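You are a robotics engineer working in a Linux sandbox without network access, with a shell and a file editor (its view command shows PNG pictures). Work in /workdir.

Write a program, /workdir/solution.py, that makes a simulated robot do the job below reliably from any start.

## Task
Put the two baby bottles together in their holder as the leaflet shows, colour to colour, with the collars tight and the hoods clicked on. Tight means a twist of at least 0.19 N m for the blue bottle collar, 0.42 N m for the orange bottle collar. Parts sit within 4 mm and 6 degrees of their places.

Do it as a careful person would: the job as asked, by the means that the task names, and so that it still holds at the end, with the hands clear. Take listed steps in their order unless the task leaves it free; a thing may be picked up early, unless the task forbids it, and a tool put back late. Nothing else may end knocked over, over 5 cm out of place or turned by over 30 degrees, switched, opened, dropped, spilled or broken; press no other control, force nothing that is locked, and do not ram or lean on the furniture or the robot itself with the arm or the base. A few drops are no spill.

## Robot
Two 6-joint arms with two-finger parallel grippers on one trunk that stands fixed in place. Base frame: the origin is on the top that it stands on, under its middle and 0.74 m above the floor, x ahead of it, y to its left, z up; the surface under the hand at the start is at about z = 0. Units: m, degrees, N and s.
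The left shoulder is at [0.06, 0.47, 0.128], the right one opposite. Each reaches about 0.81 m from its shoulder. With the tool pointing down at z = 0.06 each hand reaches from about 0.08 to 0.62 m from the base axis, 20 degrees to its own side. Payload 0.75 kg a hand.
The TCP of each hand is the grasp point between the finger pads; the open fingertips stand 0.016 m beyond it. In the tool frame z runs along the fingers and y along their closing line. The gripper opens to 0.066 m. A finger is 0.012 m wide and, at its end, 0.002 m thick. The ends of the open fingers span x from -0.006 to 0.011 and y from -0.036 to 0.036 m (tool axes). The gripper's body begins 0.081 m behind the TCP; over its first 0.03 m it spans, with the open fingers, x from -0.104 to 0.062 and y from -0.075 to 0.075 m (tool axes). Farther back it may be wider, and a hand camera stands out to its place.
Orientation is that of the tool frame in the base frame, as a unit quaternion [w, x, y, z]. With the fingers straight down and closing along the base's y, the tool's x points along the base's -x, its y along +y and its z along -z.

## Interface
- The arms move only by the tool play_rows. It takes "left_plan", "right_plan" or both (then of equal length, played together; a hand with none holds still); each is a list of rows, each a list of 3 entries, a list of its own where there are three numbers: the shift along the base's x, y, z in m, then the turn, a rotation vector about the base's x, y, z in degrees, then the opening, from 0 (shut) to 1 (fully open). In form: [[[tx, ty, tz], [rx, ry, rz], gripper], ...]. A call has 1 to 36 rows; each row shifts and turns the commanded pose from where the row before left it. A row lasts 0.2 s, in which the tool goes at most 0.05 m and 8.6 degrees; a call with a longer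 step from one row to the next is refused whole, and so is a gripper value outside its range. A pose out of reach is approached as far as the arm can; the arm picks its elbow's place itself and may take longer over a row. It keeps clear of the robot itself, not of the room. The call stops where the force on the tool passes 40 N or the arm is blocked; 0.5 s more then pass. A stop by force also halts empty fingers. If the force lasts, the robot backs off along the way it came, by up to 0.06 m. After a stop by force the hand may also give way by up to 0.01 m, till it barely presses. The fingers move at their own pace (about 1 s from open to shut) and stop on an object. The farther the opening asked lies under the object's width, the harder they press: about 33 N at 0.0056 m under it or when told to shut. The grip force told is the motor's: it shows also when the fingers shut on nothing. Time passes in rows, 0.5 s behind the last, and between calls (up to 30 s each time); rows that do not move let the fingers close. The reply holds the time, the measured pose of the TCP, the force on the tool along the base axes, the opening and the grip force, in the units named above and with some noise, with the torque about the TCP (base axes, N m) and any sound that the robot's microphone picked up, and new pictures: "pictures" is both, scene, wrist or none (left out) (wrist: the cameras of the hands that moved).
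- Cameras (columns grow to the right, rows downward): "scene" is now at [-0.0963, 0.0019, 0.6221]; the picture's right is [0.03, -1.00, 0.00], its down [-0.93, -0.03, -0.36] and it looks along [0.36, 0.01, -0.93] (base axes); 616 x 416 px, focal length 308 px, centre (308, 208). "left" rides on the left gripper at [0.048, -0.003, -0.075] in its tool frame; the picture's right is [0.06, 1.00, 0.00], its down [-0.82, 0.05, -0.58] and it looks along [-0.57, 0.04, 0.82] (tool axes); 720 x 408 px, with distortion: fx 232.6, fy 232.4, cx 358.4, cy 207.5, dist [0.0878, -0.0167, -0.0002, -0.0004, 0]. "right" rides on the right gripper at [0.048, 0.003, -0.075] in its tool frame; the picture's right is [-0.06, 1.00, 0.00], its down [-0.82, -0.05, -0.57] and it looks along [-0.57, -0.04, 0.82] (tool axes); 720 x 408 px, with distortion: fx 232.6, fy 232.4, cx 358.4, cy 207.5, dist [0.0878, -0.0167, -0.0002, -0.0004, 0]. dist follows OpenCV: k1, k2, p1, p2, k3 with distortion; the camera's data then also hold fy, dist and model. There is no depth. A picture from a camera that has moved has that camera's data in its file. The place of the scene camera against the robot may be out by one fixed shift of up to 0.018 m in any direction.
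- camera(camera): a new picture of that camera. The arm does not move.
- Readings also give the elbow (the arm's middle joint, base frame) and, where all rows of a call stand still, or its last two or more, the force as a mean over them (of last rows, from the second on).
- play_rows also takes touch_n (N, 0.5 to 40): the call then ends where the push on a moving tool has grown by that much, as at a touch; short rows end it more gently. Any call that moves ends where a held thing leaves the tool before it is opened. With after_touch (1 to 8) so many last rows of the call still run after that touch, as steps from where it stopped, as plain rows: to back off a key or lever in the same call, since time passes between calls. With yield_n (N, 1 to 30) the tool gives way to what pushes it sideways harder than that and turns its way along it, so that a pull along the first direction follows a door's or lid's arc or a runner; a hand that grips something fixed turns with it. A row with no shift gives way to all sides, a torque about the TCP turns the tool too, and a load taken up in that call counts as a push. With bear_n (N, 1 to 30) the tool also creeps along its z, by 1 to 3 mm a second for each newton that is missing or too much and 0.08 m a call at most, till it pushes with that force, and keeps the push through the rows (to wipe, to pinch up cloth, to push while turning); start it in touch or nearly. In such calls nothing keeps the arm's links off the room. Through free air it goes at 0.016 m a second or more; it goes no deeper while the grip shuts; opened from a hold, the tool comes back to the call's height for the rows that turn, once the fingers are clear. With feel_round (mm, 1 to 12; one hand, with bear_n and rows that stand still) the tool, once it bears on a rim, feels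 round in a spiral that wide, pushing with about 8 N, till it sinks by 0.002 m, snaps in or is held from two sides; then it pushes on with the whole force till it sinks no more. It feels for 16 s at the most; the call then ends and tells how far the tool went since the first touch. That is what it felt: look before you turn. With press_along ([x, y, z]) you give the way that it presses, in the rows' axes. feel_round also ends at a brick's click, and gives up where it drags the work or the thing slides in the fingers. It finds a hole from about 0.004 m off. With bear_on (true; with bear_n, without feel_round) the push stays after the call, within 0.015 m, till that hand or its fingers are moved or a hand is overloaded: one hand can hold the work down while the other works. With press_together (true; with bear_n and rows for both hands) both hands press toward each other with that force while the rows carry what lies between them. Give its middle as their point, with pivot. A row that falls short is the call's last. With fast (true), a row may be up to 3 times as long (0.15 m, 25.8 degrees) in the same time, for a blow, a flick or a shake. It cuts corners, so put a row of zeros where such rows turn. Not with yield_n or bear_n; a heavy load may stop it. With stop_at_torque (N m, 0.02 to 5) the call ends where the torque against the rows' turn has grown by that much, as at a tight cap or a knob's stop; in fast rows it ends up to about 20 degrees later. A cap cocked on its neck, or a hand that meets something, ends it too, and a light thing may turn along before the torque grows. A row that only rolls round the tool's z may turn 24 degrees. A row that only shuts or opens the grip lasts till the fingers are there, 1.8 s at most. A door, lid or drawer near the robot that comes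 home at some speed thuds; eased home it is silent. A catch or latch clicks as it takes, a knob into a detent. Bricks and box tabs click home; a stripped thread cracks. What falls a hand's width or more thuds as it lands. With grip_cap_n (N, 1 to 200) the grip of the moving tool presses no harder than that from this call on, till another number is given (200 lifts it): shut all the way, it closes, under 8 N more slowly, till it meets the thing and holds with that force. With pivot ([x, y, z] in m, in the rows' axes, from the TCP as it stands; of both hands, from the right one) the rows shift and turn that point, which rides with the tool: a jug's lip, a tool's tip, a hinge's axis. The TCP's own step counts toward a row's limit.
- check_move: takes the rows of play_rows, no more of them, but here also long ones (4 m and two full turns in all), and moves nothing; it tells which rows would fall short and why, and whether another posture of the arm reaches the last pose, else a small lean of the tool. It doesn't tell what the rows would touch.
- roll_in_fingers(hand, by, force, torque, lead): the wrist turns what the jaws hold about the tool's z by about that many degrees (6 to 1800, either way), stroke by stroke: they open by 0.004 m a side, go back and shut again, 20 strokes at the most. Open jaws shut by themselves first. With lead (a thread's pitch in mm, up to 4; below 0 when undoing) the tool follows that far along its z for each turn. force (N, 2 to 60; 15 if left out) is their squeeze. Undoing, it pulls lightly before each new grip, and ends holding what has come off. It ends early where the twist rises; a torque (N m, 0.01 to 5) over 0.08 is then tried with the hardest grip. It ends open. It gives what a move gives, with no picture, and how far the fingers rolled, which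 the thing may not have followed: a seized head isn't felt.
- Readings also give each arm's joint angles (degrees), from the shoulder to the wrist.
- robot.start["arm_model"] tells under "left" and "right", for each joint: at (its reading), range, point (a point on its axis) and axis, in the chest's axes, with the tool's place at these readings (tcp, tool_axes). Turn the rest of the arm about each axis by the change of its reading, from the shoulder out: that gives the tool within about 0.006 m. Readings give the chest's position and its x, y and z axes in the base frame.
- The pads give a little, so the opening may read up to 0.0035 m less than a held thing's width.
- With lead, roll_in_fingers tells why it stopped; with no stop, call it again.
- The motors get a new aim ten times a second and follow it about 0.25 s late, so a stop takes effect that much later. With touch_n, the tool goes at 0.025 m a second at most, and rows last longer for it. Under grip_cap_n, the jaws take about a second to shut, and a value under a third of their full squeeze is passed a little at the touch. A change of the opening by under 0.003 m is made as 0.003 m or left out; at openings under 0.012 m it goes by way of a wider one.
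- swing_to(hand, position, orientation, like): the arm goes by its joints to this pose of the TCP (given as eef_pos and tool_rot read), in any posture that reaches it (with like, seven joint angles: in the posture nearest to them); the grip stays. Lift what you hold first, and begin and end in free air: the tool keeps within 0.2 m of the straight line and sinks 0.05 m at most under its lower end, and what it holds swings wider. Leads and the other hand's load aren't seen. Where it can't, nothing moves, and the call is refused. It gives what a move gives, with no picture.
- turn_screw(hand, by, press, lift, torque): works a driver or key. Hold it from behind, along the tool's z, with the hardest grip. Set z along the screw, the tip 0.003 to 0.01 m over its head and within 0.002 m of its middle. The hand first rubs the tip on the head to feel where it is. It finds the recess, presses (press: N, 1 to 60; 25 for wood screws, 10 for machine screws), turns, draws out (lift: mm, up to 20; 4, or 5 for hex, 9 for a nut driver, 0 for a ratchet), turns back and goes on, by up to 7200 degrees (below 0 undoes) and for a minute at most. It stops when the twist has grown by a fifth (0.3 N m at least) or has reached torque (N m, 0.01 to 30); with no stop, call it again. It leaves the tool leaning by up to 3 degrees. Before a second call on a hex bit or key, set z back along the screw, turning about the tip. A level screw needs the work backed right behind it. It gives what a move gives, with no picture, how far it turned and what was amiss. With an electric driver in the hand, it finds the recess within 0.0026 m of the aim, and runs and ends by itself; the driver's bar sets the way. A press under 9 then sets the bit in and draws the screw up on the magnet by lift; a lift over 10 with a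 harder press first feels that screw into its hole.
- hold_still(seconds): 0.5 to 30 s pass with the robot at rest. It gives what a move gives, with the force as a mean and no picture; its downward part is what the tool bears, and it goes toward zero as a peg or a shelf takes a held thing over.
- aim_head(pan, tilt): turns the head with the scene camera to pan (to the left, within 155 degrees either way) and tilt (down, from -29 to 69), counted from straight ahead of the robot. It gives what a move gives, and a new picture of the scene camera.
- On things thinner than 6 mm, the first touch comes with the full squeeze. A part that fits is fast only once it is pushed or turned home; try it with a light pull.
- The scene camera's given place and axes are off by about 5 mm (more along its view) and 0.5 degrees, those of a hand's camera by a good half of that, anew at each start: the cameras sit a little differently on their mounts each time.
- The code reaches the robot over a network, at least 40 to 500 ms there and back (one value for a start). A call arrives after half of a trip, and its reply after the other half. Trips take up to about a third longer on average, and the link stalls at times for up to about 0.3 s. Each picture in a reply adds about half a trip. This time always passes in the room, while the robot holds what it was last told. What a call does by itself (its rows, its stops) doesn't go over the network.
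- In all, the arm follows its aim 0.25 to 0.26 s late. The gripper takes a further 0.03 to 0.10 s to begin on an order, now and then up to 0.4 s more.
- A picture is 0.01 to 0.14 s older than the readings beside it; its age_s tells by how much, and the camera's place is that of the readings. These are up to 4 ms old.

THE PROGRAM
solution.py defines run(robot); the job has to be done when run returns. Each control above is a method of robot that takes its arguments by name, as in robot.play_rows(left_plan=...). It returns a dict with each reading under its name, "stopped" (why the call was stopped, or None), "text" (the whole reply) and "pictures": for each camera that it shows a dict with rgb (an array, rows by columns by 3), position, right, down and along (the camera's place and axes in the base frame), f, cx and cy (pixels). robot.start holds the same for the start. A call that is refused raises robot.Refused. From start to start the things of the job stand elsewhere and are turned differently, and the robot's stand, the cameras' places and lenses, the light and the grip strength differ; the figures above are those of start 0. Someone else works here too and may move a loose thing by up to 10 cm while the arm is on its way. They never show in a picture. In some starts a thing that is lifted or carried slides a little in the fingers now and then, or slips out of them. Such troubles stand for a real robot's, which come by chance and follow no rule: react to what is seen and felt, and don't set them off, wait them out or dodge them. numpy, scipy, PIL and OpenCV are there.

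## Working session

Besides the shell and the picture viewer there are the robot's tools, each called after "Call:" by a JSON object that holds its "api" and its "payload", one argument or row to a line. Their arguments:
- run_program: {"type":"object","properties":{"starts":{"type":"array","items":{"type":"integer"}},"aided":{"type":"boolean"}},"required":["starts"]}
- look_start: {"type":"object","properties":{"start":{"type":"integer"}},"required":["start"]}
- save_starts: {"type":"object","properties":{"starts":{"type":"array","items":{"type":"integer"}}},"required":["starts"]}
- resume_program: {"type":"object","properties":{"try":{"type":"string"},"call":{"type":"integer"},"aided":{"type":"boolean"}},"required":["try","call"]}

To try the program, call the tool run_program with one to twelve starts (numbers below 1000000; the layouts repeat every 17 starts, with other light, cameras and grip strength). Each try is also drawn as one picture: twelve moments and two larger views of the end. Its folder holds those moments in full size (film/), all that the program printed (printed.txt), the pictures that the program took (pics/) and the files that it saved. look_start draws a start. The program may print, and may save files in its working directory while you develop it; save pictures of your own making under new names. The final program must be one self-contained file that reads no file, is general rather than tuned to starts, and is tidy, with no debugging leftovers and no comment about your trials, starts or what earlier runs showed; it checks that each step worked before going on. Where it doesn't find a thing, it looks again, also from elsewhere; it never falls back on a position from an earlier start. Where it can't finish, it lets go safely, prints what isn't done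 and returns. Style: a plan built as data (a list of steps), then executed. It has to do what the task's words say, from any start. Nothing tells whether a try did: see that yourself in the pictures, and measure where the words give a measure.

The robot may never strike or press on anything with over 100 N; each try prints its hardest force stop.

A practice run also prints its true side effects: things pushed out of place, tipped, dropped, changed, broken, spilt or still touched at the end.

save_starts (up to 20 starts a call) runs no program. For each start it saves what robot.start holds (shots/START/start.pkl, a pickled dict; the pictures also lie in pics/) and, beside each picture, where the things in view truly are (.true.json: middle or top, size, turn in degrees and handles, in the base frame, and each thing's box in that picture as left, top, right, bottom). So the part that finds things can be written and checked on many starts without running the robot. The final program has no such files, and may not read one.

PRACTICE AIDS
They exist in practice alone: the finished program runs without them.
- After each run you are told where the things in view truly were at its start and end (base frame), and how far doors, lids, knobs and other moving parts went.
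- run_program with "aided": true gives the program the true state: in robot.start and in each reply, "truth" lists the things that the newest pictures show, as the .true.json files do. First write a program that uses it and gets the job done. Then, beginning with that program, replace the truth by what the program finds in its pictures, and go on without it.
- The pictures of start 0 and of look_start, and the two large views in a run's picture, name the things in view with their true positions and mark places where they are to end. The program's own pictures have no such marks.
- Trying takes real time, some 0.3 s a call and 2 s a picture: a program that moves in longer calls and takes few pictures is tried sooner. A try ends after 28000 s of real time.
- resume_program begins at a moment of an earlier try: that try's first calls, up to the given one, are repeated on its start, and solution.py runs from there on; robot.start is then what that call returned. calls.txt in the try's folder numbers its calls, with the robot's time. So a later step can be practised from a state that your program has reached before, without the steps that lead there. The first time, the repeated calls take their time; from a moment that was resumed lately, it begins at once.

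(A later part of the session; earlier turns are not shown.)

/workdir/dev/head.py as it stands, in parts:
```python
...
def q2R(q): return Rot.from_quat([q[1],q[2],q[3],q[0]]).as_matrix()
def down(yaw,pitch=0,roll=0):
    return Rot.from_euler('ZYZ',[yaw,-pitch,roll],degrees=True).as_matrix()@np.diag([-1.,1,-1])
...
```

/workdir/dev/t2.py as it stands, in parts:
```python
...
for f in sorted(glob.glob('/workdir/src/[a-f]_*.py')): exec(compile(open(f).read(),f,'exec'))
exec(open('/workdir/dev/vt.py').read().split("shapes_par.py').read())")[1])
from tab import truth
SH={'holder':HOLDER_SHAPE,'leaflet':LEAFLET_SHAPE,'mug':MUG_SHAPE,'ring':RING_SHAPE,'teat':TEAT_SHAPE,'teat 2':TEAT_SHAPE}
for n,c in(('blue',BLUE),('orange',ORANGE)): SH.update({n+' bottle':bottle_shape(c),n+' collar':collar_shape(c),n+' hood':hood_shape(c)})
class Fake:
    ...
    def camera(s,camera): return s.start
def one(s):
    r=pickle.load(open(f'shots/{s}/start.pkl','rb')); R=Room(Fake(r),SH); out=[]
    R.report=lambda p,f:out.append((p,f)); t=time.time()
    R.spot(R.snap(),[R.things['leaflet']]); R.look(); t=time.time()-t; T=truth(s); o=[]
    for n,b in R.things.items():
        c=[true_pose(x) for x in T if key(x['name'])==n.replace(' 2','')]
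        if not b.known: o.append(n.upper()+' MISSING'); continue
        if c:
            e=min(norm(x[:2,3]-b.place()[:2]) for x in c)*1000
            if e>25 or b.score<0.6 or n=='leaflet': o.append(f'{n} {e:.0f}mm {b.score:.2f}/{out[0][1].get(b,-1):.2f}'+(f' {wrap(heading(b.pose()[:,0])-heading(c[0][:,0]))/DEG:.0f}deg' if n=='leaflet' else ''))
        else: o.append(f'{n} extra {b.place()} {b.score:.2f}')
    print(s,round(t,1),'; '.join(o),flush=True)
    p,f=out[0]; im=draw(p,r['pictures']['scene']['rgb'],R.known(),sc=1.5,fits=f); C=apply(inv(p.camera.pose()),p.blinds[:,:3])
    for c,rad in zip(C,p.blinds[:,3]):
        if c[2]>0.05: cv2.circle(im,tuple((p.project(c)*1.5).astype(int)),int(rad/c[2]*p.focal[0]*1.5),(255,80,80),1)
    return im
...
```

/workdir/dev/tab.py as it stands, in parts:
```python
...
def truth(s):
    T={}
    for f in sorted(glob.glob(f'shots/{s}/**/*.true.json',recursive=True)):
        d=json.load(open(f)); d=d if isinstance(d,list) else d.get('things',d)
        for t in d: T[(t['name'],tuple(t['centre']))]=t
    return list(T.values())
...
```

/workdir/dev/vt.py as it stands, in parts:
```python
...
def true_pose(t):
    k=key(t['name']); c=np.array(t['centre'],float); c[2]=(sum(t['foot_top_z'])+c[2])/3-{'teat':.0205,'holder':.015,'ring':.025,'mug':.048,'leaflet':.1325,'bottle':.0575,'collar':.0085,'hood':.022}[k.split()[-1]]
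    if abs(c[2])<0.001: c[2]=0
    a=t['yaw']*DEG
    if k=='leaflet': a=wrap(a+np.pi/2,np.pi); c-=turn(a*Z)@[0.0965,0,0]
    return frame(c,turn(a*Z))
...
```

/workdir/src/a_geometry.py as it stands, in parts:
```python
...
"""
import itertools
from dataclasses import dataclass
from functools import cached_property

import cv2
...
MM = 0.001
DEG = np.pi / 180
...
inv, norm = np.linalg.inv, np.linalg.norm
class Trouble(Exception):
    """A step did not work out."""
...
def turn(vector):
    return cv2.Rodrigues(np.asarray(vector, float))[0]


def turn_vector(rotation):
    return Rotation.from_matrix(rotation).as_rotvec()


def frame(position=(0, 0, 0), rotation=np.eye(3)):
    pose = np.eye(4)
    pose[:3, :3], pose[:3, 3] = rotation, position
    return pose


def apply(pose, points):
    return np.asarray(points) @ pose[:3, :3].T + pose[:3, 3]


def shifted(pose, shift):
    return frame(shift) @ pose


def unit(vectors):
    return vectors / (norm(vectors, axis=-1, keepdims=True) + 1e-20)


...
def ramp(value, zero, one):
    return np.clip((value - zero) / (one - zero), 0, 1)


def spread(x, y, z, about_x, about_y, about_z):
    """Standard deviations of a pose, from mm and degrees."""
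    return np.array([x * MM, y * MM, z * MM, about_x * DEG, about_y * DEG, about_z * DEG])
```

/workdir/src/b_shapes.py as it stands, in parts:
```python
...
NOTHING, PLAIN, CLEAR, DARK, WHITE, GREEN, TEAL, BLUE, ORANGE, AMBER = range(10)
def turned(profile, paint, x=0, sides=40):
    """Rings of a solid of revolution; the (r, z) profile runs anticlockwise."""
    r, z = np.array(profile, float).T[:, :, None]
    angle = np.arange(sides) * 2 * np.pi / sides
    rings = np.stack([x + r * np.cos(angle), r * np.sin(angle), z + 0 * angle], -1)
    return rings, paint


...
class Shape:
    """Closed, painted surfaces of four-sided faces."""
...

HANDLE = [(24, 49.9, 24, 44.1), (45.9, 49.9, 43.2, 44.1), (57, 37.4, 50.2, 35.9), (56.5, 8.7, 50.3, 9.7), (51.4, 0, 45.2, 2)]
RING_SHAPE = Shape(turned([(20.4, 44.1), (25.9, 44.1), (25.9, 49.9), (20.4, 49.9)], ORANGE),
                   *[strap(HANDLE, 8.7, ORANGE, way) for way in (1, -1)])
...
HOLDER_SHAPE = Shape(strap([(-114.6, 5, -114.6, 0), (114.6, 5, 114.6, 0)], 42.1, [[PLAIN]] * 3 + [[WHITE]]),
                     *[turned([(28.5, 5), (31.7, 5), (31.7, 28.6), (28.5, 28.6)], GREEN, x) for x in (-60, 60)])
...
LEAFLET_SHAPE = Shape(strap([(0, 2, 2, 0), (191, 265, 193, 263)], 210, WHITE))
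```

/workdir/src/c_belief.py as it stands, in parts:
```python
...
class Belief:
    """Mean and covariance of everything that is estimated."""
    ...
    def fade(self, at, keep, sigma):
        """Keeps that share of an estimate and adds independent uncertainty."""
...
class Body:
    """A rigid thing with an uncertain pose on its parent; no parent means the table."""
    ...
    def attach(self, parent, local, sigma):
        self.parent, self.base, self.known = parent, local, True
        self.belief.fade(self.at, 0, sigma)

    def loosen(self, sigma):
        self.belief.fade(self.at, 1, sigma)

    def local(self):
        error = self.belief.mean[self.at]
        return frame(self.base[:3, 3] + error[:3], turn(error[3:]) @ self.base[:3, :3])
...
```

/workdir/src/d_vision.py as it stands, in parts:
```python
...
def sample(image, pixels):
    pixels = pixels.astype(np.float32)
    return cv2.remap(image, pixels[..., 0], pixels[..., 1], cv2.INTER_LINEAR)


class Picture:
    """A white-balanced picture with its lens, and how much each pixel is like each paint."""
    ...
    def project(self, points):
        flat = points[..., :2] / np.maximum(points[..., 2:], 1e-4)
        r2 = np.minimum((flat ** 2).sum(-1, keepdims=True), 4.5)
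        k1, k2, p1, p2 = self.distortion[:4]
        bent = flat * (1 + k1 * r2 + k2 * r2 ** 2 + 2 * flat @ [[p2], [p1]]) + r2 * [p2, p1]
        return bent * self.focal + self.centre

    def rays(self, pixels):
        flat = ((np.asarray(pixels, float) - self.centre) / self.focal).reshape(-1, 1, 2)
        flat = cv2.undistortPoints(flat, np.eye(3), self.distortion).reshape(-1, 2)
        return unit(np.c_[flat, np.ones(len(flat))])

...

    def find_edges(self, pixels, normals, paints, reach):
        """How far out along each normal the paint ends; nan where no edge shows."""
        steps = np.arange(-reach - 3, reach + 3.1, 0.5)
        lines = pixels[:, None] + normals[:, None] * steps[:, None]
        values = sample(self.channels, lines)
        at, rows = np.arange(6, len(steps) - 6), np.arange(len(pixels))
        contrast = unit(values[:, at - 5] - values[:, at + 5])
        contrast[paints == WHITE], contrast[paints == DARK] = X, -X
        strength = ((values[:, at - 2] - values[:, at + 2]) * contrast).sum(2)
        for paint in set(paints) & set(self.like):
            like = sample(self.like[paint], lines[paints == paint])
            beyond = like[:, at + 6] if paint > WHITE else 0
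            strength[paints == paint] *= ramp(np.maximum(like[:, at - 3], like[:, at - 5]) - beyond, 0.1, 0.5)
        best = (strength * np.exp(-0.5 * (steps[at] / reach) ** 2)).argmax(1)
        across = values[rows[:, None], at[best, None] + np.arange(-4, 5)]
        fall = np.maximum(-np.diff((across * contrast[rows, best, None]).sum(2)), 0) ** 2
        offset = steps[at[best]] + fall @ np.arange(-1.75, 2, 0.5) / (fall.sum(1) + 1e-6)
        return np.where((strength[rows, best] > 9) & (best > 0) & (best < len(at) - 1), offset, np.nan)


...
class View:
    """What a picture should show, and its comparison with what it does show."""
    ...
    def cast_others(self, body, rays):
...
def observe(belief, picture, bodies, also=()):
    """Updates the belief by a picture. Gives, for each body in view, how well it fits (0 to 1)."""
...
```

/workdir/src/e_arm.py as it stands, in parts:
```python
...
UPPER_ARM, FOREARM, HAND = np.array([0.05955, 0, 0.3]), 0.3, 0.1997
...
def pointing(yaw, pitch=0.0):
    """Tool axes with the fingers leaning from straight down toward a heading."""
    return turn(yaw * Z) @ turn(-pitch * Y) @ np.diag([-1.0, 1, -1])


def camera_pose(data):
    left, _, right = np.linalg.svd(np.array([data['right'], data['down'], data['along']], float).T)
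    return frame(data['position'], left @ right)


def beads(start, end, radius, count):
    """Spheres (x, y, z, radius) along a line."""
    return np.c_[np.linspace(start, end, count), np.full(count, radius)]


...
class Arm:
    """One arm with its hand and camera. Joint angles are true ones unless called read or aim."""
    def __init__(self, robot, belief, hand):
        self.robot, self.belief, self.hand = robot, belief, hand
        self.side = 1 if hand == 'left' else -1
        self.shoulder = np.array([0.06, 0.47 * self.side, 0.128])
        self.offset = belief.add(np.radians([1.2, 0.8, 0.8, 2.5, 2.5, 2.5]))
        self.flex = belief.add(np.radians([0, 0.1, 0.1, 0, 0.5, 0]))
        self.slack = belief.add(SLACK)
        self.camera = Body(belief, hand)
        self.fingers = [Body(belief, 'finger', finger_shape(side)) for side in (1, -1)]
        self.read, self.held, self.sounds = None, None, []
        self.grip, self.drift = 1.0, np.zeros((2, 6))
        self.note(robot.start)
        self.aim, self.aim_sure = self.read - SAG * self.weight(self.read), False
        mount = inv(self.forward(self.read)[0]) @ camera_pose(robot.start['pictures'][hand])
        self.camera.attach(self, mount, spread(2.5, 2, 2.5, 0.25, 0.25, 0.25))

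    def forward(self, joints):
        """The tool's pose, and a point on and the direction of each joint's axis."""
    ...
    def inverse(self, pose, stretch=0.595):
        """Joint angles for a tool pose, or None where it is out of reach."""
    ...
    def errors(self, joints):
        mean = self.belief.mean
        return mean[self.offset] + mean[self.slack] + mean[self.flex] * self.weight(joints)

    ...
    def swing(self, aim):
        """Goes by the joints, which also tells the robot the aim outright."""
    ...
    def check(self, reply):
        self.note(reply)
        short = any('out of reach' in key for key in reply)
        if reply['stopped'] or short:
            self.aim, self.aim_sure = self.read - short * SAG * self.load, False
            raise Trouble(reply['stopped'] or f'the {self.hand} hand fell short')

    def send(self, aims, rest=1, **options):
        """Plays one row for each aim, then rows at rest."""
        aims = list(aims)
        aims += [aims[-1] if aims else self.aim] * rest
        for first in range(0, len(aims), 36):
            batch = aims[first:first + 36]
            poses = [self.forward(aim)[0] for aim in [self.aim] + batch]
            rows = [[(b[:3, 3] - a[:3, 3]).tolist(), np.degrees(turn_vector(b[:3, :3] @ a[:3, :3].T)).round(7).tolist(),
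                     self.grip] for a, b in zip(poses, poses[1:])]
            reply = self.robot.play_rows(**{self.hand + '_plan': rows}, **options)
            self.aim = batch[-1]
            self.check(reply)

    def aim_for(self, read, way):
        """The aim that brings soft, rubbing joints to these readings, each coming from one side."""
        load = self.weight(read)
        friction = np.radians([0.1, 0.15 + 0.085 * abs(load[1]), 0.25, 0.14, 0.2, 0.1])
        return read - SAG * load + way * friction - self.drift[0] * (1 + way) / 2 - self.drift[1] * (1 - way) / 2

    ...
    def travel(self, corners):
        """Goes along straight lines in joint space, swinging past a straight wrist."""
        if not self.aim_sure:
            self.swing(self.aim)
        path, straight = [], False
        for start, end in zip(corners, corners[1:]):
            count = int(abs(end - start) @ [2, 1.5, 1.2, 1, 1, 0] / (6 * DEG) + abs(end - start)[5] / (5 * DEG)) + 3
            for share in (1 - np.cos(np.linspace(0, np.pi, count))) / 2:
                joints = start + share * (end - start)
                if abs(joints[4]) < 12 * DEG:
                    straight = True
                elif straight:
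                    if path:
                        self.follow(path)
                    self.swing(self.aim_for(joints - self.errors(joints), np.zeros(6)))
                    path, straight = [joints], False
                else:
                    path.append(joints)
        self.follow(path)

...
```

View /workdir/start0/pics/000_scene.png

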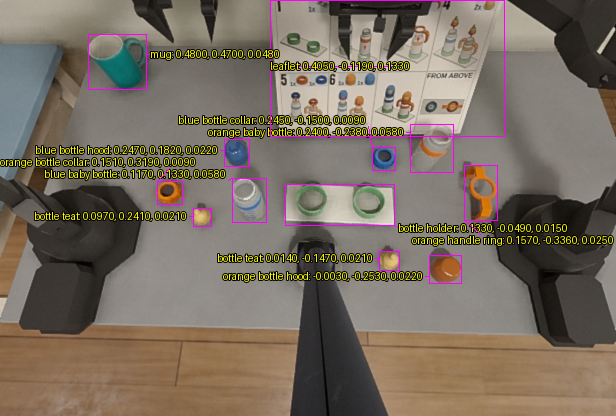

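View /workdir/tmp/m.png

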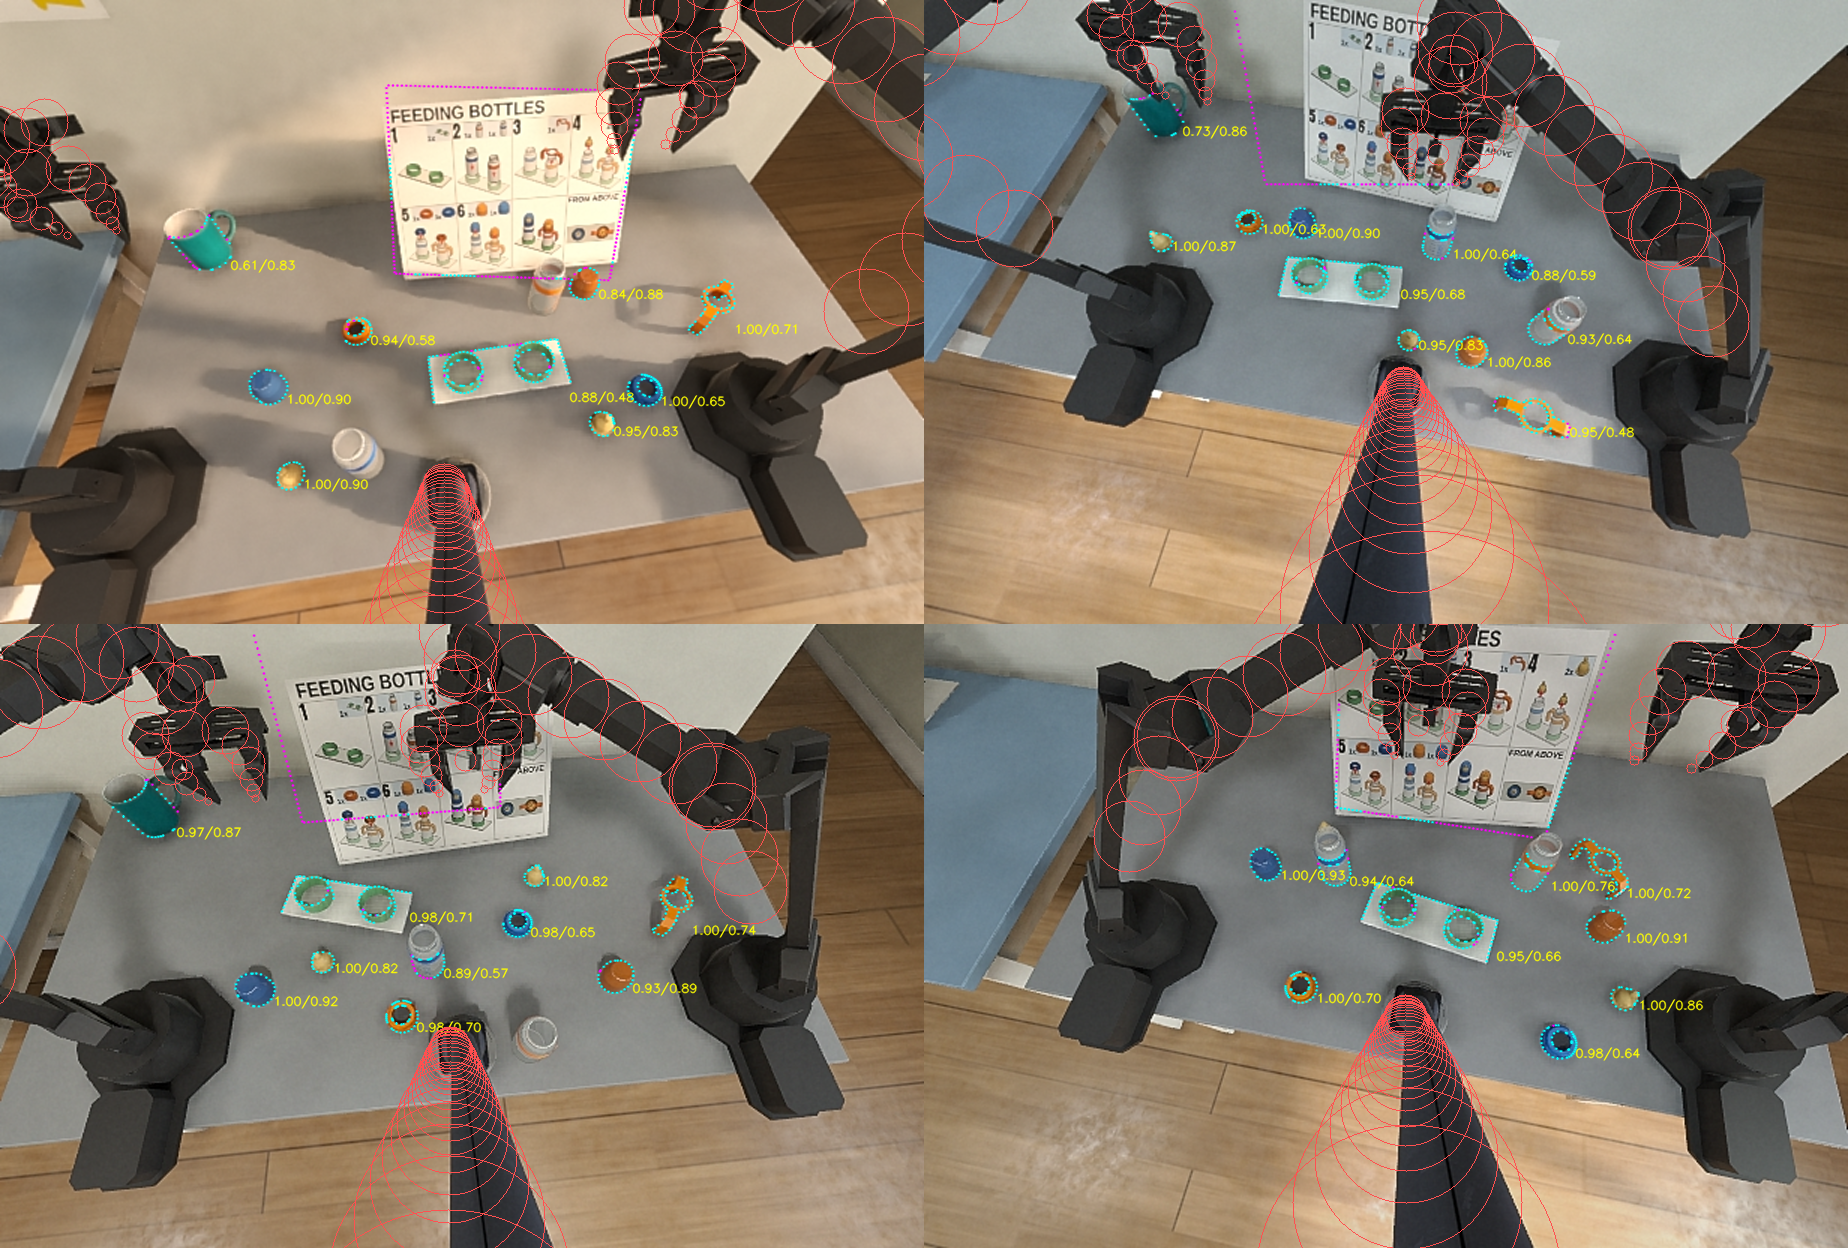

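```bash
cd /workdir; cat > dev/exp14.py <<'EOF'
def run(robot):
    r=robot.camera(camera='left'); print(list(r), {k:v for k,v in r['pictures']['left'].items() if k!='rgb'})
    st=robot.start; p0=np.array(st['left_eef_pos']); R0=q2R(st['left_tool_rot'])
    def chk(p,R,show=False):
        up=np.array([p[0],p[1],0.2])
        rows=[[list(up-p0),list(Rot.from_matrix(R@R0.T).as_rotvec(degrees=True)),1],[list(p-up),[0,0,0],1]]
        r=robot.check_move(left_plan=rows)
        if show: print({k:v for k,v in r.items() if k!='pictures'})
        return r['text']
    a=np.radians(-59); u=np.array([np.cos(a),np.sin(a),0]); S=np.array([0.06,0.47,0.02])
    ok=chk(S+0.3*u,down(-59),True); chk(S+0.15*u,down(-59,15),True)
    for pitch,dy in[(0,0),(0,60),(0,120),(15,0),(15,50),(30,0),(30,50),(40,0)]:
        lo,hi=0.1,0.36
        for i in range(6):
            m=(lo+hi)/2
            if 'body' in chk(S+m*u,down(-59+dy,pitch)): lo=m
            else: hi=m
        print(pitch,dy,round(hi,3))
    for xy in[(0.08,0),(0.0,0.1),(0.05,0.08),(-0.03,0.12),(-0.03,0.15)]:
        print(xy,[(y,'body' in chk(np.array([*xy,0.026]),down(y))) for y in(-180,-135,-90,-45,0,45)])
EOF
cat dev/head.py dev/kin.py dev/exp14.py > solution.py
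python3 - <<'EOF'
import sys; sys.path.insert(0,'dev')
from tab import *
for s in range(17):
    T=[t for t in truth(s) if t['name'].split()[-1] not in('leaflet','mug')]
    o=[]
    for t in T:
        c=t['centre']; d=np.hypot(c[0]-0.06,abs(c[1])-0.47); m=np.hypot(c[0],c[1])
        if d<0.2: o.append(f"{t['name']} base{d:.3f}")
        if m<0.14: o.append(f"{t['name']} mast{c[:2]}")
    print(s,o)
EOF
```

```text
0 ['orange handle ring base0.165', 'orange bottle collar base0.176']
1 ['orange handle ring base0.188', 'blue bottle collar base0.153']
2 ['blue baby bottle mast[0.024, 0.12]', 'blue bottle collar base0.162', 'orange bottle hood base0.147']
3 ['blue bottle collar base0.160']
4 ['bottle teat base0.155', 'bottle teat mast[0.091, -0.006]']
5 ['blue baby bottle mast[0.042, 0.118]', 'blue bottle collar base0.139']
6 ['orange handle ring base0.165', 'blue bottle collar base0.190', 'blue bottle hood base0.188']
7 ['blue baby bottle base0.149', 'orange bottle hood base0.177']
8 ['blue baby bottle base0.173', 'bottle teat base0.179', 'bottle teat mast[0.124, -0.018]', 'blue bottle collar base0.199', 'orange bottle hood base0.185']
9 ['orange baby bottle mast[0.0, -0.104]', 'orange handle ring base0.174', 'blue bottle hood base0.156', 'orange bottle collar mast[0.064, 0.093]']
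10 ['bottle teat base0.142', 'blue bottle collar base0.137', 'blue bottle hood base0.194', 'orange bottle collar mast[0.047, 0.093]']
11 ['bottle teat base0.199', 'bottle teat mast[0.097, -0.04]', 'orange bottle collar base0.181']
12 ['blue baby bottle base0.195', 'blue bottle collar base0.186', 'blue bottle hood mast[0.114, 0.042]', 'orange bottle hood base0.170']
13 ['bottle teat base0.191', 'blue bottle hood base0.181', 'orange bottle collar mast[0.043, 0.133]', 'orange bottle hood base0.188']
14 ['bottle teat base0.143']
15 ['blue bottle collar mast[0.083, -0.089]', 'orange bottle hood base0.191']
16 ['blue baby bottle mast[0.055, 0.118]', 'bottle teat base0.156', 'blue bottle hood base0.186']
```

Call:
{"api": "run_program", "payload": {
  "starts": [0],
  "aided": true
}}

```text
start 0: the program ran to its end; ended at 15 s after 81 calls; force stops 0; side effects: none; picture: runs/020_start0/film.png
truly, at the start (base frame, m): bottle holder middle [0.133, -0.049, 0.015], turned -91.0 degrees; blue baby bottle middle [0.117, 0.133, 0.058], turned 179.0 degrees; bottle teat middle [0.097, 0.241, 0.021], turned 99.0 degrees; orange baby bottle middle [0.24, -0.238, 0.058], turned 61.0 degrees; bottle teat middle [0.014, -0.147, 0.021], turned 0.0 degrees; orange handle ring middle [0.157, -0.336, 0.025], turned -180.0 degrees; blue bottle collar middle [0.245, -0.15, 0.009], turned -111.0 degrees; blue bottle hood middle [0.247, 0.182, 0.022], turned 15.0 degrees; orange bottle collar middle [0.151, 0.319, 0.009], turned -113.0 degrees; orange bottle hood middle [-0.003, -0.253, 0.022], turned 128.0 degrees; leaflet middle [0.405, -0.119, 0.133], turned -88.0 degrees; mug middle [0.48, 0.47, 0.048], turned -50.0 degrees
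truly, at the end (base frame, m): bottle holder middle [0.133, -0.049, 0.015], turned -91.0 degrees; blue baby bottle middle [0.117, 0.133, 0.058], turned 179.0 degrees; bottle teat middle [0.097, 0.241, 0.021], turned 99.0 degrees; orange baby bottle middle [0.24, -0.238, 0.058], turned 61.0 degrees; bottle teat middle [0.014, -0.147, 0.021], turned 0.0 degrees; orange handle ring middle [0.157, -0.336, 0.025], turned -180.0 degrees; blue bottle collar middle [0.245, -0.15, 0.009], turned -111.0 degrees; blue bottle hood middle [0.247, 0.182, 0.022], turned 15.0 degrees; orange bottle collar middle [0.151, 0.319, 0.009], turned -113.0 degrees; orange bottle hood middle [-0.003, -0.253, 0.022], turned 128.0 degrees; leaflet middle [0.405, -0.119, 0.133], turned -88.0 degrees; mug middle [0.48, 0.47, 0.048], turned -50.0 degrees
 short by 0.018 m and 0.0 degrees; no clear posture reaches the last pose from here; it does with the tool turned by [4.0, 14.0, -3.0] degrees about the base axes)", 'truth': [{'name': 'bottle holder', 'centre': [0.133, -0.049, 0.015], 'size': [0.23, 0.085, 0.03], 'yaw': -91.0, 'tilt': 0, 'foot_top_z': [0.0, 0.03]}, {'name': 'blue baby bottle', 'centre': [0.117, 0.133, 0.058], 'size': [0.054, 0.054, 0.115], 'yaw': 179.0, 'tilt': 0, 'foot_top_z': [0.0, 0.115]}, {'name': 'bottle teat', 'centre': [0.097, 0.241, 0.021], 'size': [0.038, 0.038, 0.041], 'yaw': 99.0, 'tilt': 0, 'foot_top_z': [0.0, 0.041]}, {'name': 'orange baby bottle', 'centre': [0.24, -0.238, 0.058], 'size': [0.054, 0.054, 0.115], 'yaw': 61.0, 'tilt': 0, 'foot_top_z': [0.0, 0.115]}, {'name': 'bottle teat', 'centre': [0.014, -0.147, 0.021], 'size': [0.038, 0.038, 0.041], 'yaw': 0.0, 'tilt': 0, 'foot_top_z': [0.0, 0.041]}, {'name': 'orange handle ring', 'centre': [0.157, -0.336, 0.025],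 'size': [0.114, 0.052, 0.05], 'yaw': -180.0, 'tilt': 0, 'foot_top_z': [0.0, 0.05]}, {'name': 'blue bottle collar', 'centre': [0.245, -0.15, 0.009], 'size': [0.05, 0.05, 0.017], 'yaw': -111.0, 'tilt': 0, 'foot_top_z': [0.0, 0.017]}, {'name': 'blue bottle hood', 'centre': [0.247, 0.182, 0.022], 'size': [0.05, 0.05, 0.044], 'yaw': 15.0, 'tilt': 0, 'foot_top_z': [0.0, 0.044]}, {'name': 'orange bottle collar', 'centre': [0.151, 0.319, 0.009], 'size': [0.05, 0.05, 0.017], 'yaw': -113.0, 'tilt': 0, 'foot_top_z': [0.0, 0.017]}, {'name': 'orange bottle hood', 'centre': [-0.003, -0.253, 0.022], 'size': [0.05, 0.05, 0.044], 'yaw': 128.0, 'tilt': 0, 'foot_top_z': [0.0, 0.044]}, {'name': 'leaflet', 'centre': [0.405, -0.119, 0.133], 'size': [0.42, 0.193, 0.265], 'yaw': -88.0, 'tilt': 0, 'foot_top_z': [0.0, 0.265]}, {'name': 'mug', 'centre': [0.48, 0.47, 0.048], 'size': [0.116, 0.078, 0.095], 'yaw': -50.0, 'tilt': 0, 'foot_top_z': [0.0, 0.095], 'handles': [[0.515, 0.429, 0.056]]}]}
0 0 0.141
0 60 0.181
0 120 0.177
15 0 0.185
15 50 0.185
30 0 0.21
30 50 0.206
40 0 0.218
(0.08, 0) [(-180, True), (-135, True), (-90, True), (-45, True), (0, False), (45, True)]
(0.0, 0.1) [(-180, False), (-135, True), (-90, True), (-45, False), (0, True), (45, False)]
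(0.05, 0.08) [(-180, True), (-135, True), (-90, False), (-45, True), (0, True), (45, False)]
(-0.03, 0.12) [(-180, False), (-135, False), (-90, True), (-45, False), (0, False), (45, False)]
(-0.03, 0.15) [(-180, False), (-135, False), (-90, False), (-45, False), (0, False), (45, False)]
```

```bash
cd /workdir; ls runs; sed "s/'truth': \[.*//" runs/020_start0/printed.txt | cut -c1-1800 | head -5; grep -c . runs/020_start0/calls.txt; sed -n '50,82p' runs/020_start0/calls.txt | cut -c1-330
```

```text
002_start1
003_start0
004_start0
005_start0
006_start0
007_start0
007_start20
008_start0
009_start0
010_start0
011_start0
012_start0
013_start0
014_start0
015_start0
016_start0
017_start0
018_start0
020_start0
['stopped', 'text', 'taken', 'truth', 'pictures'] {'position': array([0.3076, 0.2166, 0.31  ]), 'right': array([-0.0543,  0.9985,  0.0084]), 'down': array([0.8242, 0.0401, 0.5648]), 'along': array([ 0.5637,  0.0376, -0.8251]), 'f': 232.6, 'cx': 358.4, 'cy': 207.5, 'fy': 232.4, 'dist': array([ 0.0878, -0.0167, -0.0002, -0.0004,  0.    ]), 'model': 'radial', 'age_s': 0.087}
{'stopped': None, 'text': 'every row is in reach', 'every row is in reach': '', 
{'stopped': None, 'text': "left hand would fall short: row 2 (row 2: the arm would meet the robot's body; short by 0.018 m and 0.0 degrees; no clear posture reaches the last pose from here; it does with the tool turned by [4.0, 14.0, -3.0] degrees about the base axes)", 'left hand would fall short': "row 2 (row 2: the arm would meet the robot's body; short by 0.018 m and 0.0 degrees; no clear posture reaches the last pose from here; it does with the tool turned by [4.0, 14.0, -3.0] degrees about the base axes)", 
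0 0 0.141
0 60 0.181
81
50 8.7 s check_move
51 8.8 s check_move
52 9.0 s check_move
53 9.2 s check_move
54 9.3 s check_move
55 9.5 s check_move
56 9.7 s check_move
57 9.9 s check_move
58 10.1 s check_move
59 10.2 s check_move
60 10.4 s check_move
61 10.7 s check_move
62 10.8 s check_move
63 11.0 s check_move
64 11.4 s check_move
65 11.6 s check_move
66 11.7 s check_move
67 11.9 s check_move
68 12.1 s check_move
69 12.2 s check_move
70 12.5 s check_move
71 12.7 s check_move
72 12.9 s check_move
73 13.2 s check_move
74 13.4 s check_move
75 13.6 s check_move
76 13.8 s check_move
77 14.0 s check_move
78 14.2 s check_move
79 14.4 s check_move
80 14.6 s check_move
81 14.7 s check_move
```

```bash
cd /workdir
python3 - <<'EOF'
import re
p='src/b_shapes.py'; s=open(p).read()
s=s.replace("HANDLE = [(24, 49.9, 24, 44.1), (45.9, 49.9, 43.2, 44.1), (57, 37.4, 50.2, 35.9), (56.5, 8.7, 50.3, 9.7), (51.4, 0, 45.2, 2)]",
"HANDLE = [(24, 5.8, 24, 0), (45.9, 5.8, 43.2, 0), (57, -6.7, 50.2, -8.2), (56.5, -35.4, 50.3, -34.4),\n          (51.4, -44.1, 45.2, -42.1)]")
s=s.replace("[(20.4, 44.1), (25.9, 44.1), (25.9, 49.9), (20.4, 49.9)]","[(20.4, 0), (25.9, 0), (25.9, 5.8), (20.4, 5.8)]")
open(p,'w').write(s)

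p='src/c_belief.py'; s=open(p).read()
s=s.replace('''    def loosen(self, sigma):
        self.belief.fade(self.at, 1, sigma)
''','''    def loosen(self, sigma):
        """Allows that the body has moved by about that much, unless it is that uncertain already."""
        spare = 2 * sigma ** 2 - np.diag(self.belief.cov)[self.at]
        self.belief.fade(self.at, 1, np.sqrt(np.clip(spare, 0, sigma ** 2)))
''')
open(p,'w').write(s)

p='src/e_arm.py'; s=open(p).read()
s=s.replace('''        self.camera = Body(belief, hand)
''','''        self.camera, self.grasp = Body(belief, hand), Body(belief, 'grasp')
''')
s=s.replace('''    def send(self, aims, rest=1, **options):
        """Plays one row for each aim, then rows at rest."""
        aims = list(aims)
        aims += [aims[-1] if aims else self.aim] * rest
        for first in range(0, len(aims), 36):
            batch = aims[first:first + 36]
            poses = [self.forward(aim)[0] for aim in [self.aim] + batch]
            rows = [[(b[:3, 3] - a[:3, 3]).tolist(), np.degrees(turn_vector(b[:3, :3] @ a[:3, :3].T)).round(7).tolist(),
                     self.grip] for a, b in zip(poses, poses[1:])]
            reply = self.robot.play_rows(**{self.hand + '_plan': rows}, **options)
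            self.aim = batch[-1]
            self.check(reply)
''','''    def rows(self, aims):
        poses = [self.forward(aim)[0] for aim in [self.aim, *aims]]
        return {self.hand + '_plan': [
            [(b[:3, 3] - a[:3, 3]).tolist(), np.degrees(turn_vector(b[:3, :3] @ a[:3, :3].T)).round(7).tolist(), self.grip]
            for a, b in zip(poses, poses[1:])]}

    def send(self, aims, rest=1, **options):
        """Plays one row for each aim, then rows at rest."""
        if not self.aim_sure:
            with suppress(self.robot.Refused):
                self.swing(self.aim)
        aims = aims + [aims[-1] if aims else self.aim] * rest
        for first in range(0, len(aims), 36):
            batch = aims[first:first + 36]
            reply = self.robot.play_rows(**self.rows(batch), **options)
            self.aim = batch[-1]
            self.check(reply)

    def clears_body(self, pose):
        """Asks the robot whether a tool pose, with some room round it, is clear of its own body."""
        shifts = [(0, 0, 40), (0, 0, -3), (4, 0, -3), (0, 4, -3), (-4, 0, -3), (0, -4, -3)]
        targets = [self.inverse(shifted(pose, np.array(shift) * MM)) for shift in shifts]
        if any(joints is None for joints in targets):
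            return False
        aims = [self.aim_for(joints - self.errors(joints), np.zeros(6)) for joints in targets]
        way = list(np.linspace(self.aim, aims[0], 5)[1:-1])
        return 'body' not in self.robot.check_move(**self.rows(way + aims))['text']
''')
s=s.replace('''        if not self.aim_sure:
            self.swing(self.aim)
        path, straight''','''        path, straight''')
open(p,'w').write(s)

p='src/a_geometry.py'; s=open(p).read()
s=s.replace("import itertools\n","import itertools\nfrom collections import Counter\nfrom contextlib import suppress\n")
open(p,'w').write(s)
EOF
cat > src/f_room.py <<'EOF'
# ---------------------------------------------------------------- the room

MAST = beads([0, 0, 0.06], [-0.15, 0, 0.6], 0.02, 30)
FEET = [((0, 0, 0), [(58, 0), (58, 12), (40, 20), (35, 70), (0, 70)])] + \
       [((0.06, y, 0), [(105, 0), (105, 20), (85, 20), (85, 90), (60, 90), (60, 160), (0, 160)]) for y in (0.47, -0.47)]
FIXED = np.concatenate([Shape(turned(profile, PLAIN)).cloud + place for place, profile in FEET])
FARTHEST = 0.58
STANDING = spread(8, 8, 0.1, 0.1, 0.1, 5)


def on_table(place):
    return -0.1 < place[0] < 0.62 and abs(place[1]) < 0.7


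def resting(shape, place, rotation=np.eye(3)):
    """The pose of a shape that touches the table."""
    return frame([place[0], place[1], -(shape.points @ rotation[2]).min()], rotation)


def resting_turns(shape):
    return [turn(yaw * DEG * Z) for yaw in (range(0, 180, 12) if shape in (RING_SHAPE, HOLDER_SHAPE) else [0])]


class Room:
    """What the robot knows of the things around it, and how it looks and gets about."""

    def __init__(self, robot, shapes):
        self.robot, self.belief = robot, Belief()
        self.arms = [Arm(robot, self.belief, hand) for hand in ('left', 'right')]
        self.head, self.probe = Body(self.belief, 'scene'), Body(self.belief, 'probe')
        self.head.attach(None, frame(), spread(10, 10, 12, 0.5, 0.5, 0.5))
        self.leaflet = Body(self.belief, 'leaflet', LEAFLET_SHAPE)
        self.things = {name: Body(self.belief, name, shape) for name, shape in shapes.items()}
        self.refuted = []

    def other(self, arm):
        return self.arms[arm is self.arms[0]]

    def known(self):
        return [thing for thing in [*self.things.values(), self.leaflet] if thing.known]

    def stack(self, thing):
        """A thing with all that sits on it."""
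        return [thing] + [part for child in self.known() if child.parent is thing for part in self.stack(child)]

    def cloud(self, ignore=()):
        """Points on everything that stands about."""
        return np.concatenate([FIXED] + [apply(thing.pose(), thing.shape.cloud)
                                         for thing in self.known() if thing not in ignore])

    # looking

    def snap(self, arm=None):
        camera = arm.camera if arm else self.head
        reply = self.robot.camera(camera=camera.name)
        self.reply = reply  # DEV
        data = reply['pictures'][camera.name]
        if not arm:
            camera.base = camera_pose(data)
        blinds = [MAST] + [other.spheres(other.joints()) for other in self.arms if other is not arm]
        return Picture(data, camera, np.concatenate(blinds))

    def shown(self, picture):
        return self.known() + (picture.camera.parent.fingers if picture.camera.parent else [])

    def look(self, arm=None, also=(), picture=None):
        """Takes a picture, by a hand or else by the head. Gives how well each thing in view fits."""
        picture, belief = picture or self.snap(arm), self.belief
        loose = [thing for thing in self.things.values() if not thing.parent]
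        for thing in loose:
            thing.loosen(0.02 * STANDING)
        before = belief.mean.copy(), belief.cov.copy()
        fits = observe(belief, picture, self.shown(picture), also)
        moved = [thing for thing in loose if fits.get(thing, 1) < 0.7]
        found = self.spot(picture, [thing for thing in loose if not thing.known or fits.get(thing, 1) < 0.35])
        if moved or found:
            belief.mean, belief.cov = before
            earlier = {thing: (thing.pose(), thing.known) for thing in found}
            for thing in moved:
                thing.loosen(STANDING)
            for thing, pose in found.items():
                thing.attach(None, pose, STANDING)
            fits = observe(belief, picture, self.shown(picture), also)
            for thing, (pose, known) in earlier.items():
                if fits.get(thing, 0) < 0.6:
                    thing.attach(None, pose, STANDING)
                    thing.known, fits[thing] = known, 0
        self.report(picture, fits)  # DEV
        return fits

    def try_at(self, view, shape, pixel, rotation):
        """Lays a shape on the table where a pixel shows it. Gives its overlap there, and that pose."""
        picture, overlap = view.picture, 0
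        camera, pose = picture.camera.pose(), resting(shape, (0, 0), rotation)
        anchor, self.probe.shape = apply(pose, shape.coloured.mean(0)), shape
        for reach in (0.5, 0.1, 0):
            ray = camera[:3, :3] @ picture.rays(pixel)[0]
            distance = (camera[2, 3] - anchor[2]) / max(-ray[2], 1e-3)
            self.probe.base = shifted(pose, camera[:3, 3] + distance * ray - anchor)
            if distance < 0.05 or not on_table(self.probe.place()):
                return 0, pose
            if reach:
                match = view.match(self.probe, (reach * shape.radius * picture.focal[0] / distance) ** 2 * np.eye(2))
                if not match or match[0] < 0.2:
                    return 0, pose
                overlap, pixel = match[0], pixel + match[1]
        return overlap, self.probe.base

    def spot(self, picture, things):
        """Looks for things among the coloured patches that nothing else explains. Gives their poses."""
        absent = [part for thing in things for part in self.stack(thing)]
        view = View(picture, [body for body in self.shown(picture) if body not in absent])
        offers, found = [], {}
        for thing in things:
            colour = thing.shape.colour
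            for patch in picture.patches(colour):
                if np.isin(view.cast_others(None, picture.rays(patch))[1], (colour, PLAIN, CLEAR)).mean() < 0.5:
                    offers += [(*self.try_at(view, thing.shape, patch.mean(0), rotation), thing)
                               for rotation in resting_turns(thing.shape)]
        for overlap, pose, thing in sorted(offers, key=lambda offer: -offer[0]):
            if overlap > 0.4 and thing not in found:
                taken = [self.cloud(absent + [arm.held for arm in self.arms])]
                taken += [apply(found[other], other.shape.cloud) for other in found]
                taken += [[place] for shape, place in self.refuted if shape is thing.shape]
                if norm((np.concatenate(taken) - apply(pose, thing.shape.middle))[:, :2], axis=1).min() > 0.015:
                    found[thing] = pose
        return found

    def find_leaflet(self, picture):
        """Finds the leaflet by its lower edge, the longest bright one on the table."""
        ground = np.mgrid[0.15:0.5:0.003, -0.6:0.6:0.005, 0:1][..., 0].transpose(1, 2, 0)
        edge, best = np.float32([[-1] * 10 + [1] * 84 + [-1] * 10]), 35
        for yaw in np.radians(np.arange(-30, 30.1, 0.5)):
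            places = ground @ turn(yaw * Z).T
            luma = sample(picture.channels, picture.project(apply(inv(picture.camera.pose()), places)))[..., 0]
            steps = ramp(luma[3:] / (luma[:-3] + 1), 1.05, 1.35) * (places[3:, :, 0] < 0.54)
            _, score, _, (column, row) = cv2.minMaxLoc(cv2.matchTemplate(steps, edge, cv2.TM_CCORR))
            if score > best:
                best = score
                self.leaflet.attach(None, frame(places[row + 1, column + 52], turn(yaw * Z)), np.zeros(6))
        self.leaflet.score = best  # DEV

    def find_turn(self, arm, thing):
        """Finds how a thing is turned about its own axis."""
        picture, local = self.snap(arm), thing.local()
        view, offers = View(picture, self.shown(picture)), []
        for yaw in np.radians(np.arange(-90, 90, 6)):
            thing.attach(thing.parent, local @ frame(rotation=turn(yaw * Z)), np.zeros(6))
            offers.append(((view.match(thing, 9 * np.eye(2)) or [0])[0], thing.base))
        thing.attach(thing.parent, max(offers, key=lambda offer: offer[0])[1], spread(1, 1, 0.5, 1, 1, 5))
        return self.look(arm, picture=picture)

    # getting about

    def clearance(self, arm, ignore=(), other_joints=None):
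        """A function that tells how far the arm and its load are from all else, for given joint angles."""
        carried, other = self.stack(arm.held) if arm.held else [], self.other(arm)
        tree = cKDTree(self.cloud([*ignore, *carried]))
        load = np.concatenate([np.zeros((0, 3))] + [apply(inv(arm.pose()) @ thing.pose(), thing.shape.cloud[::9])
                                                    for thing in carried if thing not in ignore])
        balls = np.r_[MAST, other.spheres(other.joints() if other_joints is None else other_joints)]

        def gap(joints):
            spheres = np.r_[arm.spheres(joints), np.c_[apply(arm.forward(joints)[0], load), np.full(len(load), 2 * MM)]]
            centres = spheres[:, :3]
            apart = [tree.query(centres, distance_upper_bound=0.1)[0], FARTHEST - centres[:, 0],
                     centres[:, 2] + 0.02 * (spheres[:, 3] < 12 * MM),
                     (norm(centres[:, None] - balls[:, :3], axis=2) - balls[:, 3]).min(1)]
            return (np.min(apart, 0) - spheres[:, 3]).min()

        return gap

    def go(self, arm, pose):
        """Moves a hand to a pose along the lowest way that is clear."""
        start, goal, gap = arm.joints(), arm.reach(pose), self.clearance(arm)
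        ends = [(arm.forward(joints)[0][:3, 3], gap(joints)) for joints in (start, goal)]

        def raised(joints, height, farthest=0.58):
            tool = arm.forward(joints)[0]
            tool[2, 3] = max(tool[2, 3], height)
            wrist = apply(tool, -HAND * Z) - arm.shoulder
            out = min(norm(wrist[:2]), np.sqrt(max(farthest ** 2 - wrist[2] ** 2, 0.04)))
            tool[:2, 3] += unit(wrist[:2]) * out - wrist[:2]
            found = arm.inverse(tool)
            return joints if found is None else found

        def shortfall(corners):
            worst = 0
            for a, b in zip(corners, corners[1:]):
                for joints in np.linspace(a, b, int(abs(b - a) @ [2, 2, 2, 1, 1, 0.5] / (4 * DEG)) + 2):
                    place = arm.forward(joints)[0][:3, 3]
                    wanted = min(0.025, *[there - 2 * MM + 0.15 * norm(place - end) for end, there in ends])
                    worst = max(worst, wanted - gap(joints))
            return worst

        ways = [[start, goal]] + [[start, raised(start, z), raised(goal, z), goal] for z in (0.12, 0.16, 0.2, 0.24, 0.28)]
        ways += [[start, raised(start, z), raised(start, z, out), raised(goal, z, out), raised(goal, z), goal]
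                 for z in (0.22, 0.3) for out in (0.48, 0.4)]
        tried = []
        for way in ways:
            tried.append(shortfall(way))
            if tried[-1] == 0:
                break
        self.log('go', arm.hand, pose[:3, 3], 'ways', np.array(tried) / MM, 'ends', ends[0][1], ends[1][1])  # DEV
        if min(tried) > 0.015:
            raise Trouble(f'no clear way for the {arm.hand} hand')
        way = ways[int(np.argmin(tried))]
        arm.travel(way[:1] + [b for a, b in zip(way, way[1:]) if abs(b - a).max() > 1e-6 or b is goal])

    def park(self, arm):
        pose = frame(arm.shoulder + [0.24, -0.04 * arm.side, 0.14], pointing(-10 * DEG * arm.side))
        if norm(arm.pose()[:3, 3] - pose[:3, 3]) > 0.03:
            self.go(arm, pose)


EOF
python3 - <<'EOF'
p='/workdir/src/d_vision.py'; s=open(p).read()
s=s.replace('''    def find_edges(self''','''    def patches(self, colour):
        """Some pixels of each patch of that colour."""
        count, labels, stats, _ = cv2.connectedComponentsWithStats((self.like[colour] > 0.5).astype(np.uint8))
        return [np.argwhere(labels == i)[::stats[i, 4] // 100 + 1, ::-1] for i in range(1, count) if stats[i, 4] >= 25]

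    def find_edges(self''')
open(p,'w').write(s)
p='/workdir/src/c_belief.py'; s=open(p).read()
s=s.replace('''        """Allows that the body has moved by about that much, unless it is that uncertain already."""
        spare = 2 * sigma ** 2 - np.diag(self.belief.cov)[self.at]
        self.belief.fade(self.at, 1, np.sqrt(np.clip(spare, 0, sigma ** 2)))
''','''        """Allows that the body has moved by about that much, unless it is very uncertain already."""
        self.belief.fade(self.at, 1, sigma * (np.diag(self.belief.cov)[self.at] < spread(12, 12, 12, 8, 8, 8) ** 2))
''')
open(p,'w').write(s)
p='/workdir/dev/vt.py'; s=open(p).read()
s=s.replace("    if abs(c[2])<0.001: c[2]=0\n","    if abs(c[2])<0.001: c[2]=0\n    if k=='ring': c[2]+=0.0441\n")
open(p,'w').write(s)
p='/workdir/dev/t2.py'; s=open(p).read()
s=s.replace("'leaflet':LEAFLET_SHAPE,","").replace("R.spot(R.snap(),[R.things['leaflet']])","R.find_leaflet(R.snap())").replace("in R.things.items():","in [*R.things.items(),('leaflet',R.leaflet)]:").replace("e>25 or b.score<0.6 or","e>25 or").replace("{b.score:.2f}","{getattr(b,\"score\",0):.2f}")
open(p,'w').write(s)
EOF
export OMP_NUM_THREADS=1 OPENBLAS_NUM_THREADS=1; python3 dev/t2.py $(seq 0 36)
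```

```text
1 1.9 leaflet 14mm 74.77/-1.00 0deg
0 3.0 ring 27mm 0.00/1.00; blue collar 27mm 0.00/1.00; orange bottle 27mm 0.00/1.00; leaflet 28mm 71.89/-1.00 2deg
2 2.5 holder 26mm 0.00/0.96; mug extra [ 0.55  0.55 -0.  ] 0.00; ring 27mm 0.00/1.00; teat 25mm 0.00/1.00; teat 2 27mm 0.00/1.00; blue hood 26mm 0.00/1.00; orange collar 29mm 0.00/1.00; leaflet 27mm 82.18/-1.00 0deg
3 1.7 mug extra [ 0.52  0.54 -0.  ] 0.00; leaflet 12mm 70.90/-1.00 0deg
5 1.7 MUG MISSING; BLUE BOTTLE MISSING; leaflet 6mm 71.27/-1.00 1deg
4 2.3 mug 31mm 0.00/0.73; leaflet 15mm 80.17/-1.00 1deg
6 1.6 mug extra [ 0.52  0.54 -0.  ] 0.00; leaflet 4mm 71.53/-1.00 0deg
7 2.9 mug extra [ 0.52  0.64 -0.  ] 0.00; leaflet 4mm 71.30/-1.00 -0deg
8 2.1 mug 30mm 0.00/0.82; ORANGE BOTTLE MISSING; leaflet 21mm 83.95/-1.00 -0deg
9 1.6 ring 26mm 0.00/1.00; ORANGE BOTTLE MISSING; leaflet 24mm 81.98/-1.00 1deg
10 2.3 mug 33mm 0.00/0.93; leaflet 20mm 82.57/-1.00 -1deg
11 3.1 mug 30mm 0.00/0.64; leaflet 16mm 72.54/-1.00 0deg
12 1.9 mug extra [0.54 0.53 0.  ] 0.00; leaflet 14mm 83.37/-1.00 0deg
14 2.0 MUG MISSING; TEAT 2 MISSING; leaflet 20mm 82.66/-1.00 1deg
13 2.9 mug 39mm 0.00/0.90; leaflet 7mm 83.95/-1.00 1deg
15 2.7 mug extra [ 0.54  0.55 -0.  ] 0.00; leaflet 17mm 82.32/-1.00 1deg
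16 2.4 mug 37mm 0.00/0.95; ring 26mm 0.00/1.00; teat 2 28mm 0.00/1.00; blue collar 26mm 0.00/1.00; orange hood 28mm 0.00/1.00; leaflet 33mm 80.29/-1.00 2deg
17 1.9 leaflet 17mm 74.97/-1.00 1deg
18 2.0 MUG MISSING; leaflet 13mm 71.98/-1.00 0deg
20 2.4 leaflet 18mm 72.10/-1.00 -0deg
19 3.2 mug extra [0.53 0.53 0.  ] 0.00; leaflet 11mm 82.81/-1.00 0deg
21 2.6 mug extra [0.5  0.63 0.  ] 0.00; RING MISSING; leaflet 23mm 79.65/-1.00 -0deg
22 2.7 MUG MISSING; leaflet 4mm 73.31/-1.00 0deg
23 2.1 leaflet 10mm 75.10/-1.00 0deg
24 2.6 mug extra [ 0.54  0.62 -0.  ] 0.00; leaflet 19mm 74.28/-1.00 -0deg
26 1.5 mug 32mm 0.00/0.83; RING MISSING; ORANGE BOTTLE MISSING; leaflet 15mm 82.76/-1.00 0deg
25 2.7 leaflet 8mm 83.00/-1.00 0deg
27 1.9 BLUE COLLAR MISSING; leaflet 11mm 83.03/-1.00 -0deg
28 2.8 mug extra [ 0.52  0.65 -0.  ] 0.00; leaflet 7mm 70.47/-1.00 0deg
29 2.5 mug extra [ 0.54  0.53 -0.  ] 0.00; leaflet 20mm 81.95/-1.00 1deg
30 3.1 leaflet 22mm 83.64/-1.00 1deg
31 2.6 mug extra [ 0.53  0.55 -0.  ] 0.00; TEAT 2 MISSING; leaflet 14mm 82.95/-1.00 -1deg
32 3.3 mug 30mm 0.00/0.81; leaflet 14mm 83.00/-1.00 0deg
33 2.6 mug 25mm 0.00/0.70; leaflet 18mm 83.00/-1.00 0deg
35 2.2 MUG MISSING; leaflet 14mm 70.59/-1.00 0deg
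34 3.0 mug 25mm 0.00/0.70; leaflet 8mm 77.98/-1.00 0deg
36 2.6 mug extra [ 0.53  0.55 -0.  ] 0.00; ORANGE BOTTLE MISSING; leaflet 10mm 82.82/-1.00 -0deg
```

```bash
cd /workdir; python3 - <<'EOF'
import pickle,cv2,numpy as np
ims=[pickle.load(open(f'shots/{s}/start.pkl','rb'))['pictures']['scene']['rgb'][110:330,280:560] for s in (21,26,27)]
cv2.imwrite('tmp/m.png',cv2.resize(np.hstack(ims),None,fx=1.6,fy=1.6,interpolation=cv2.INTER_CUBIC)[...,::-1])
EOF
```

```text
(no output)
```

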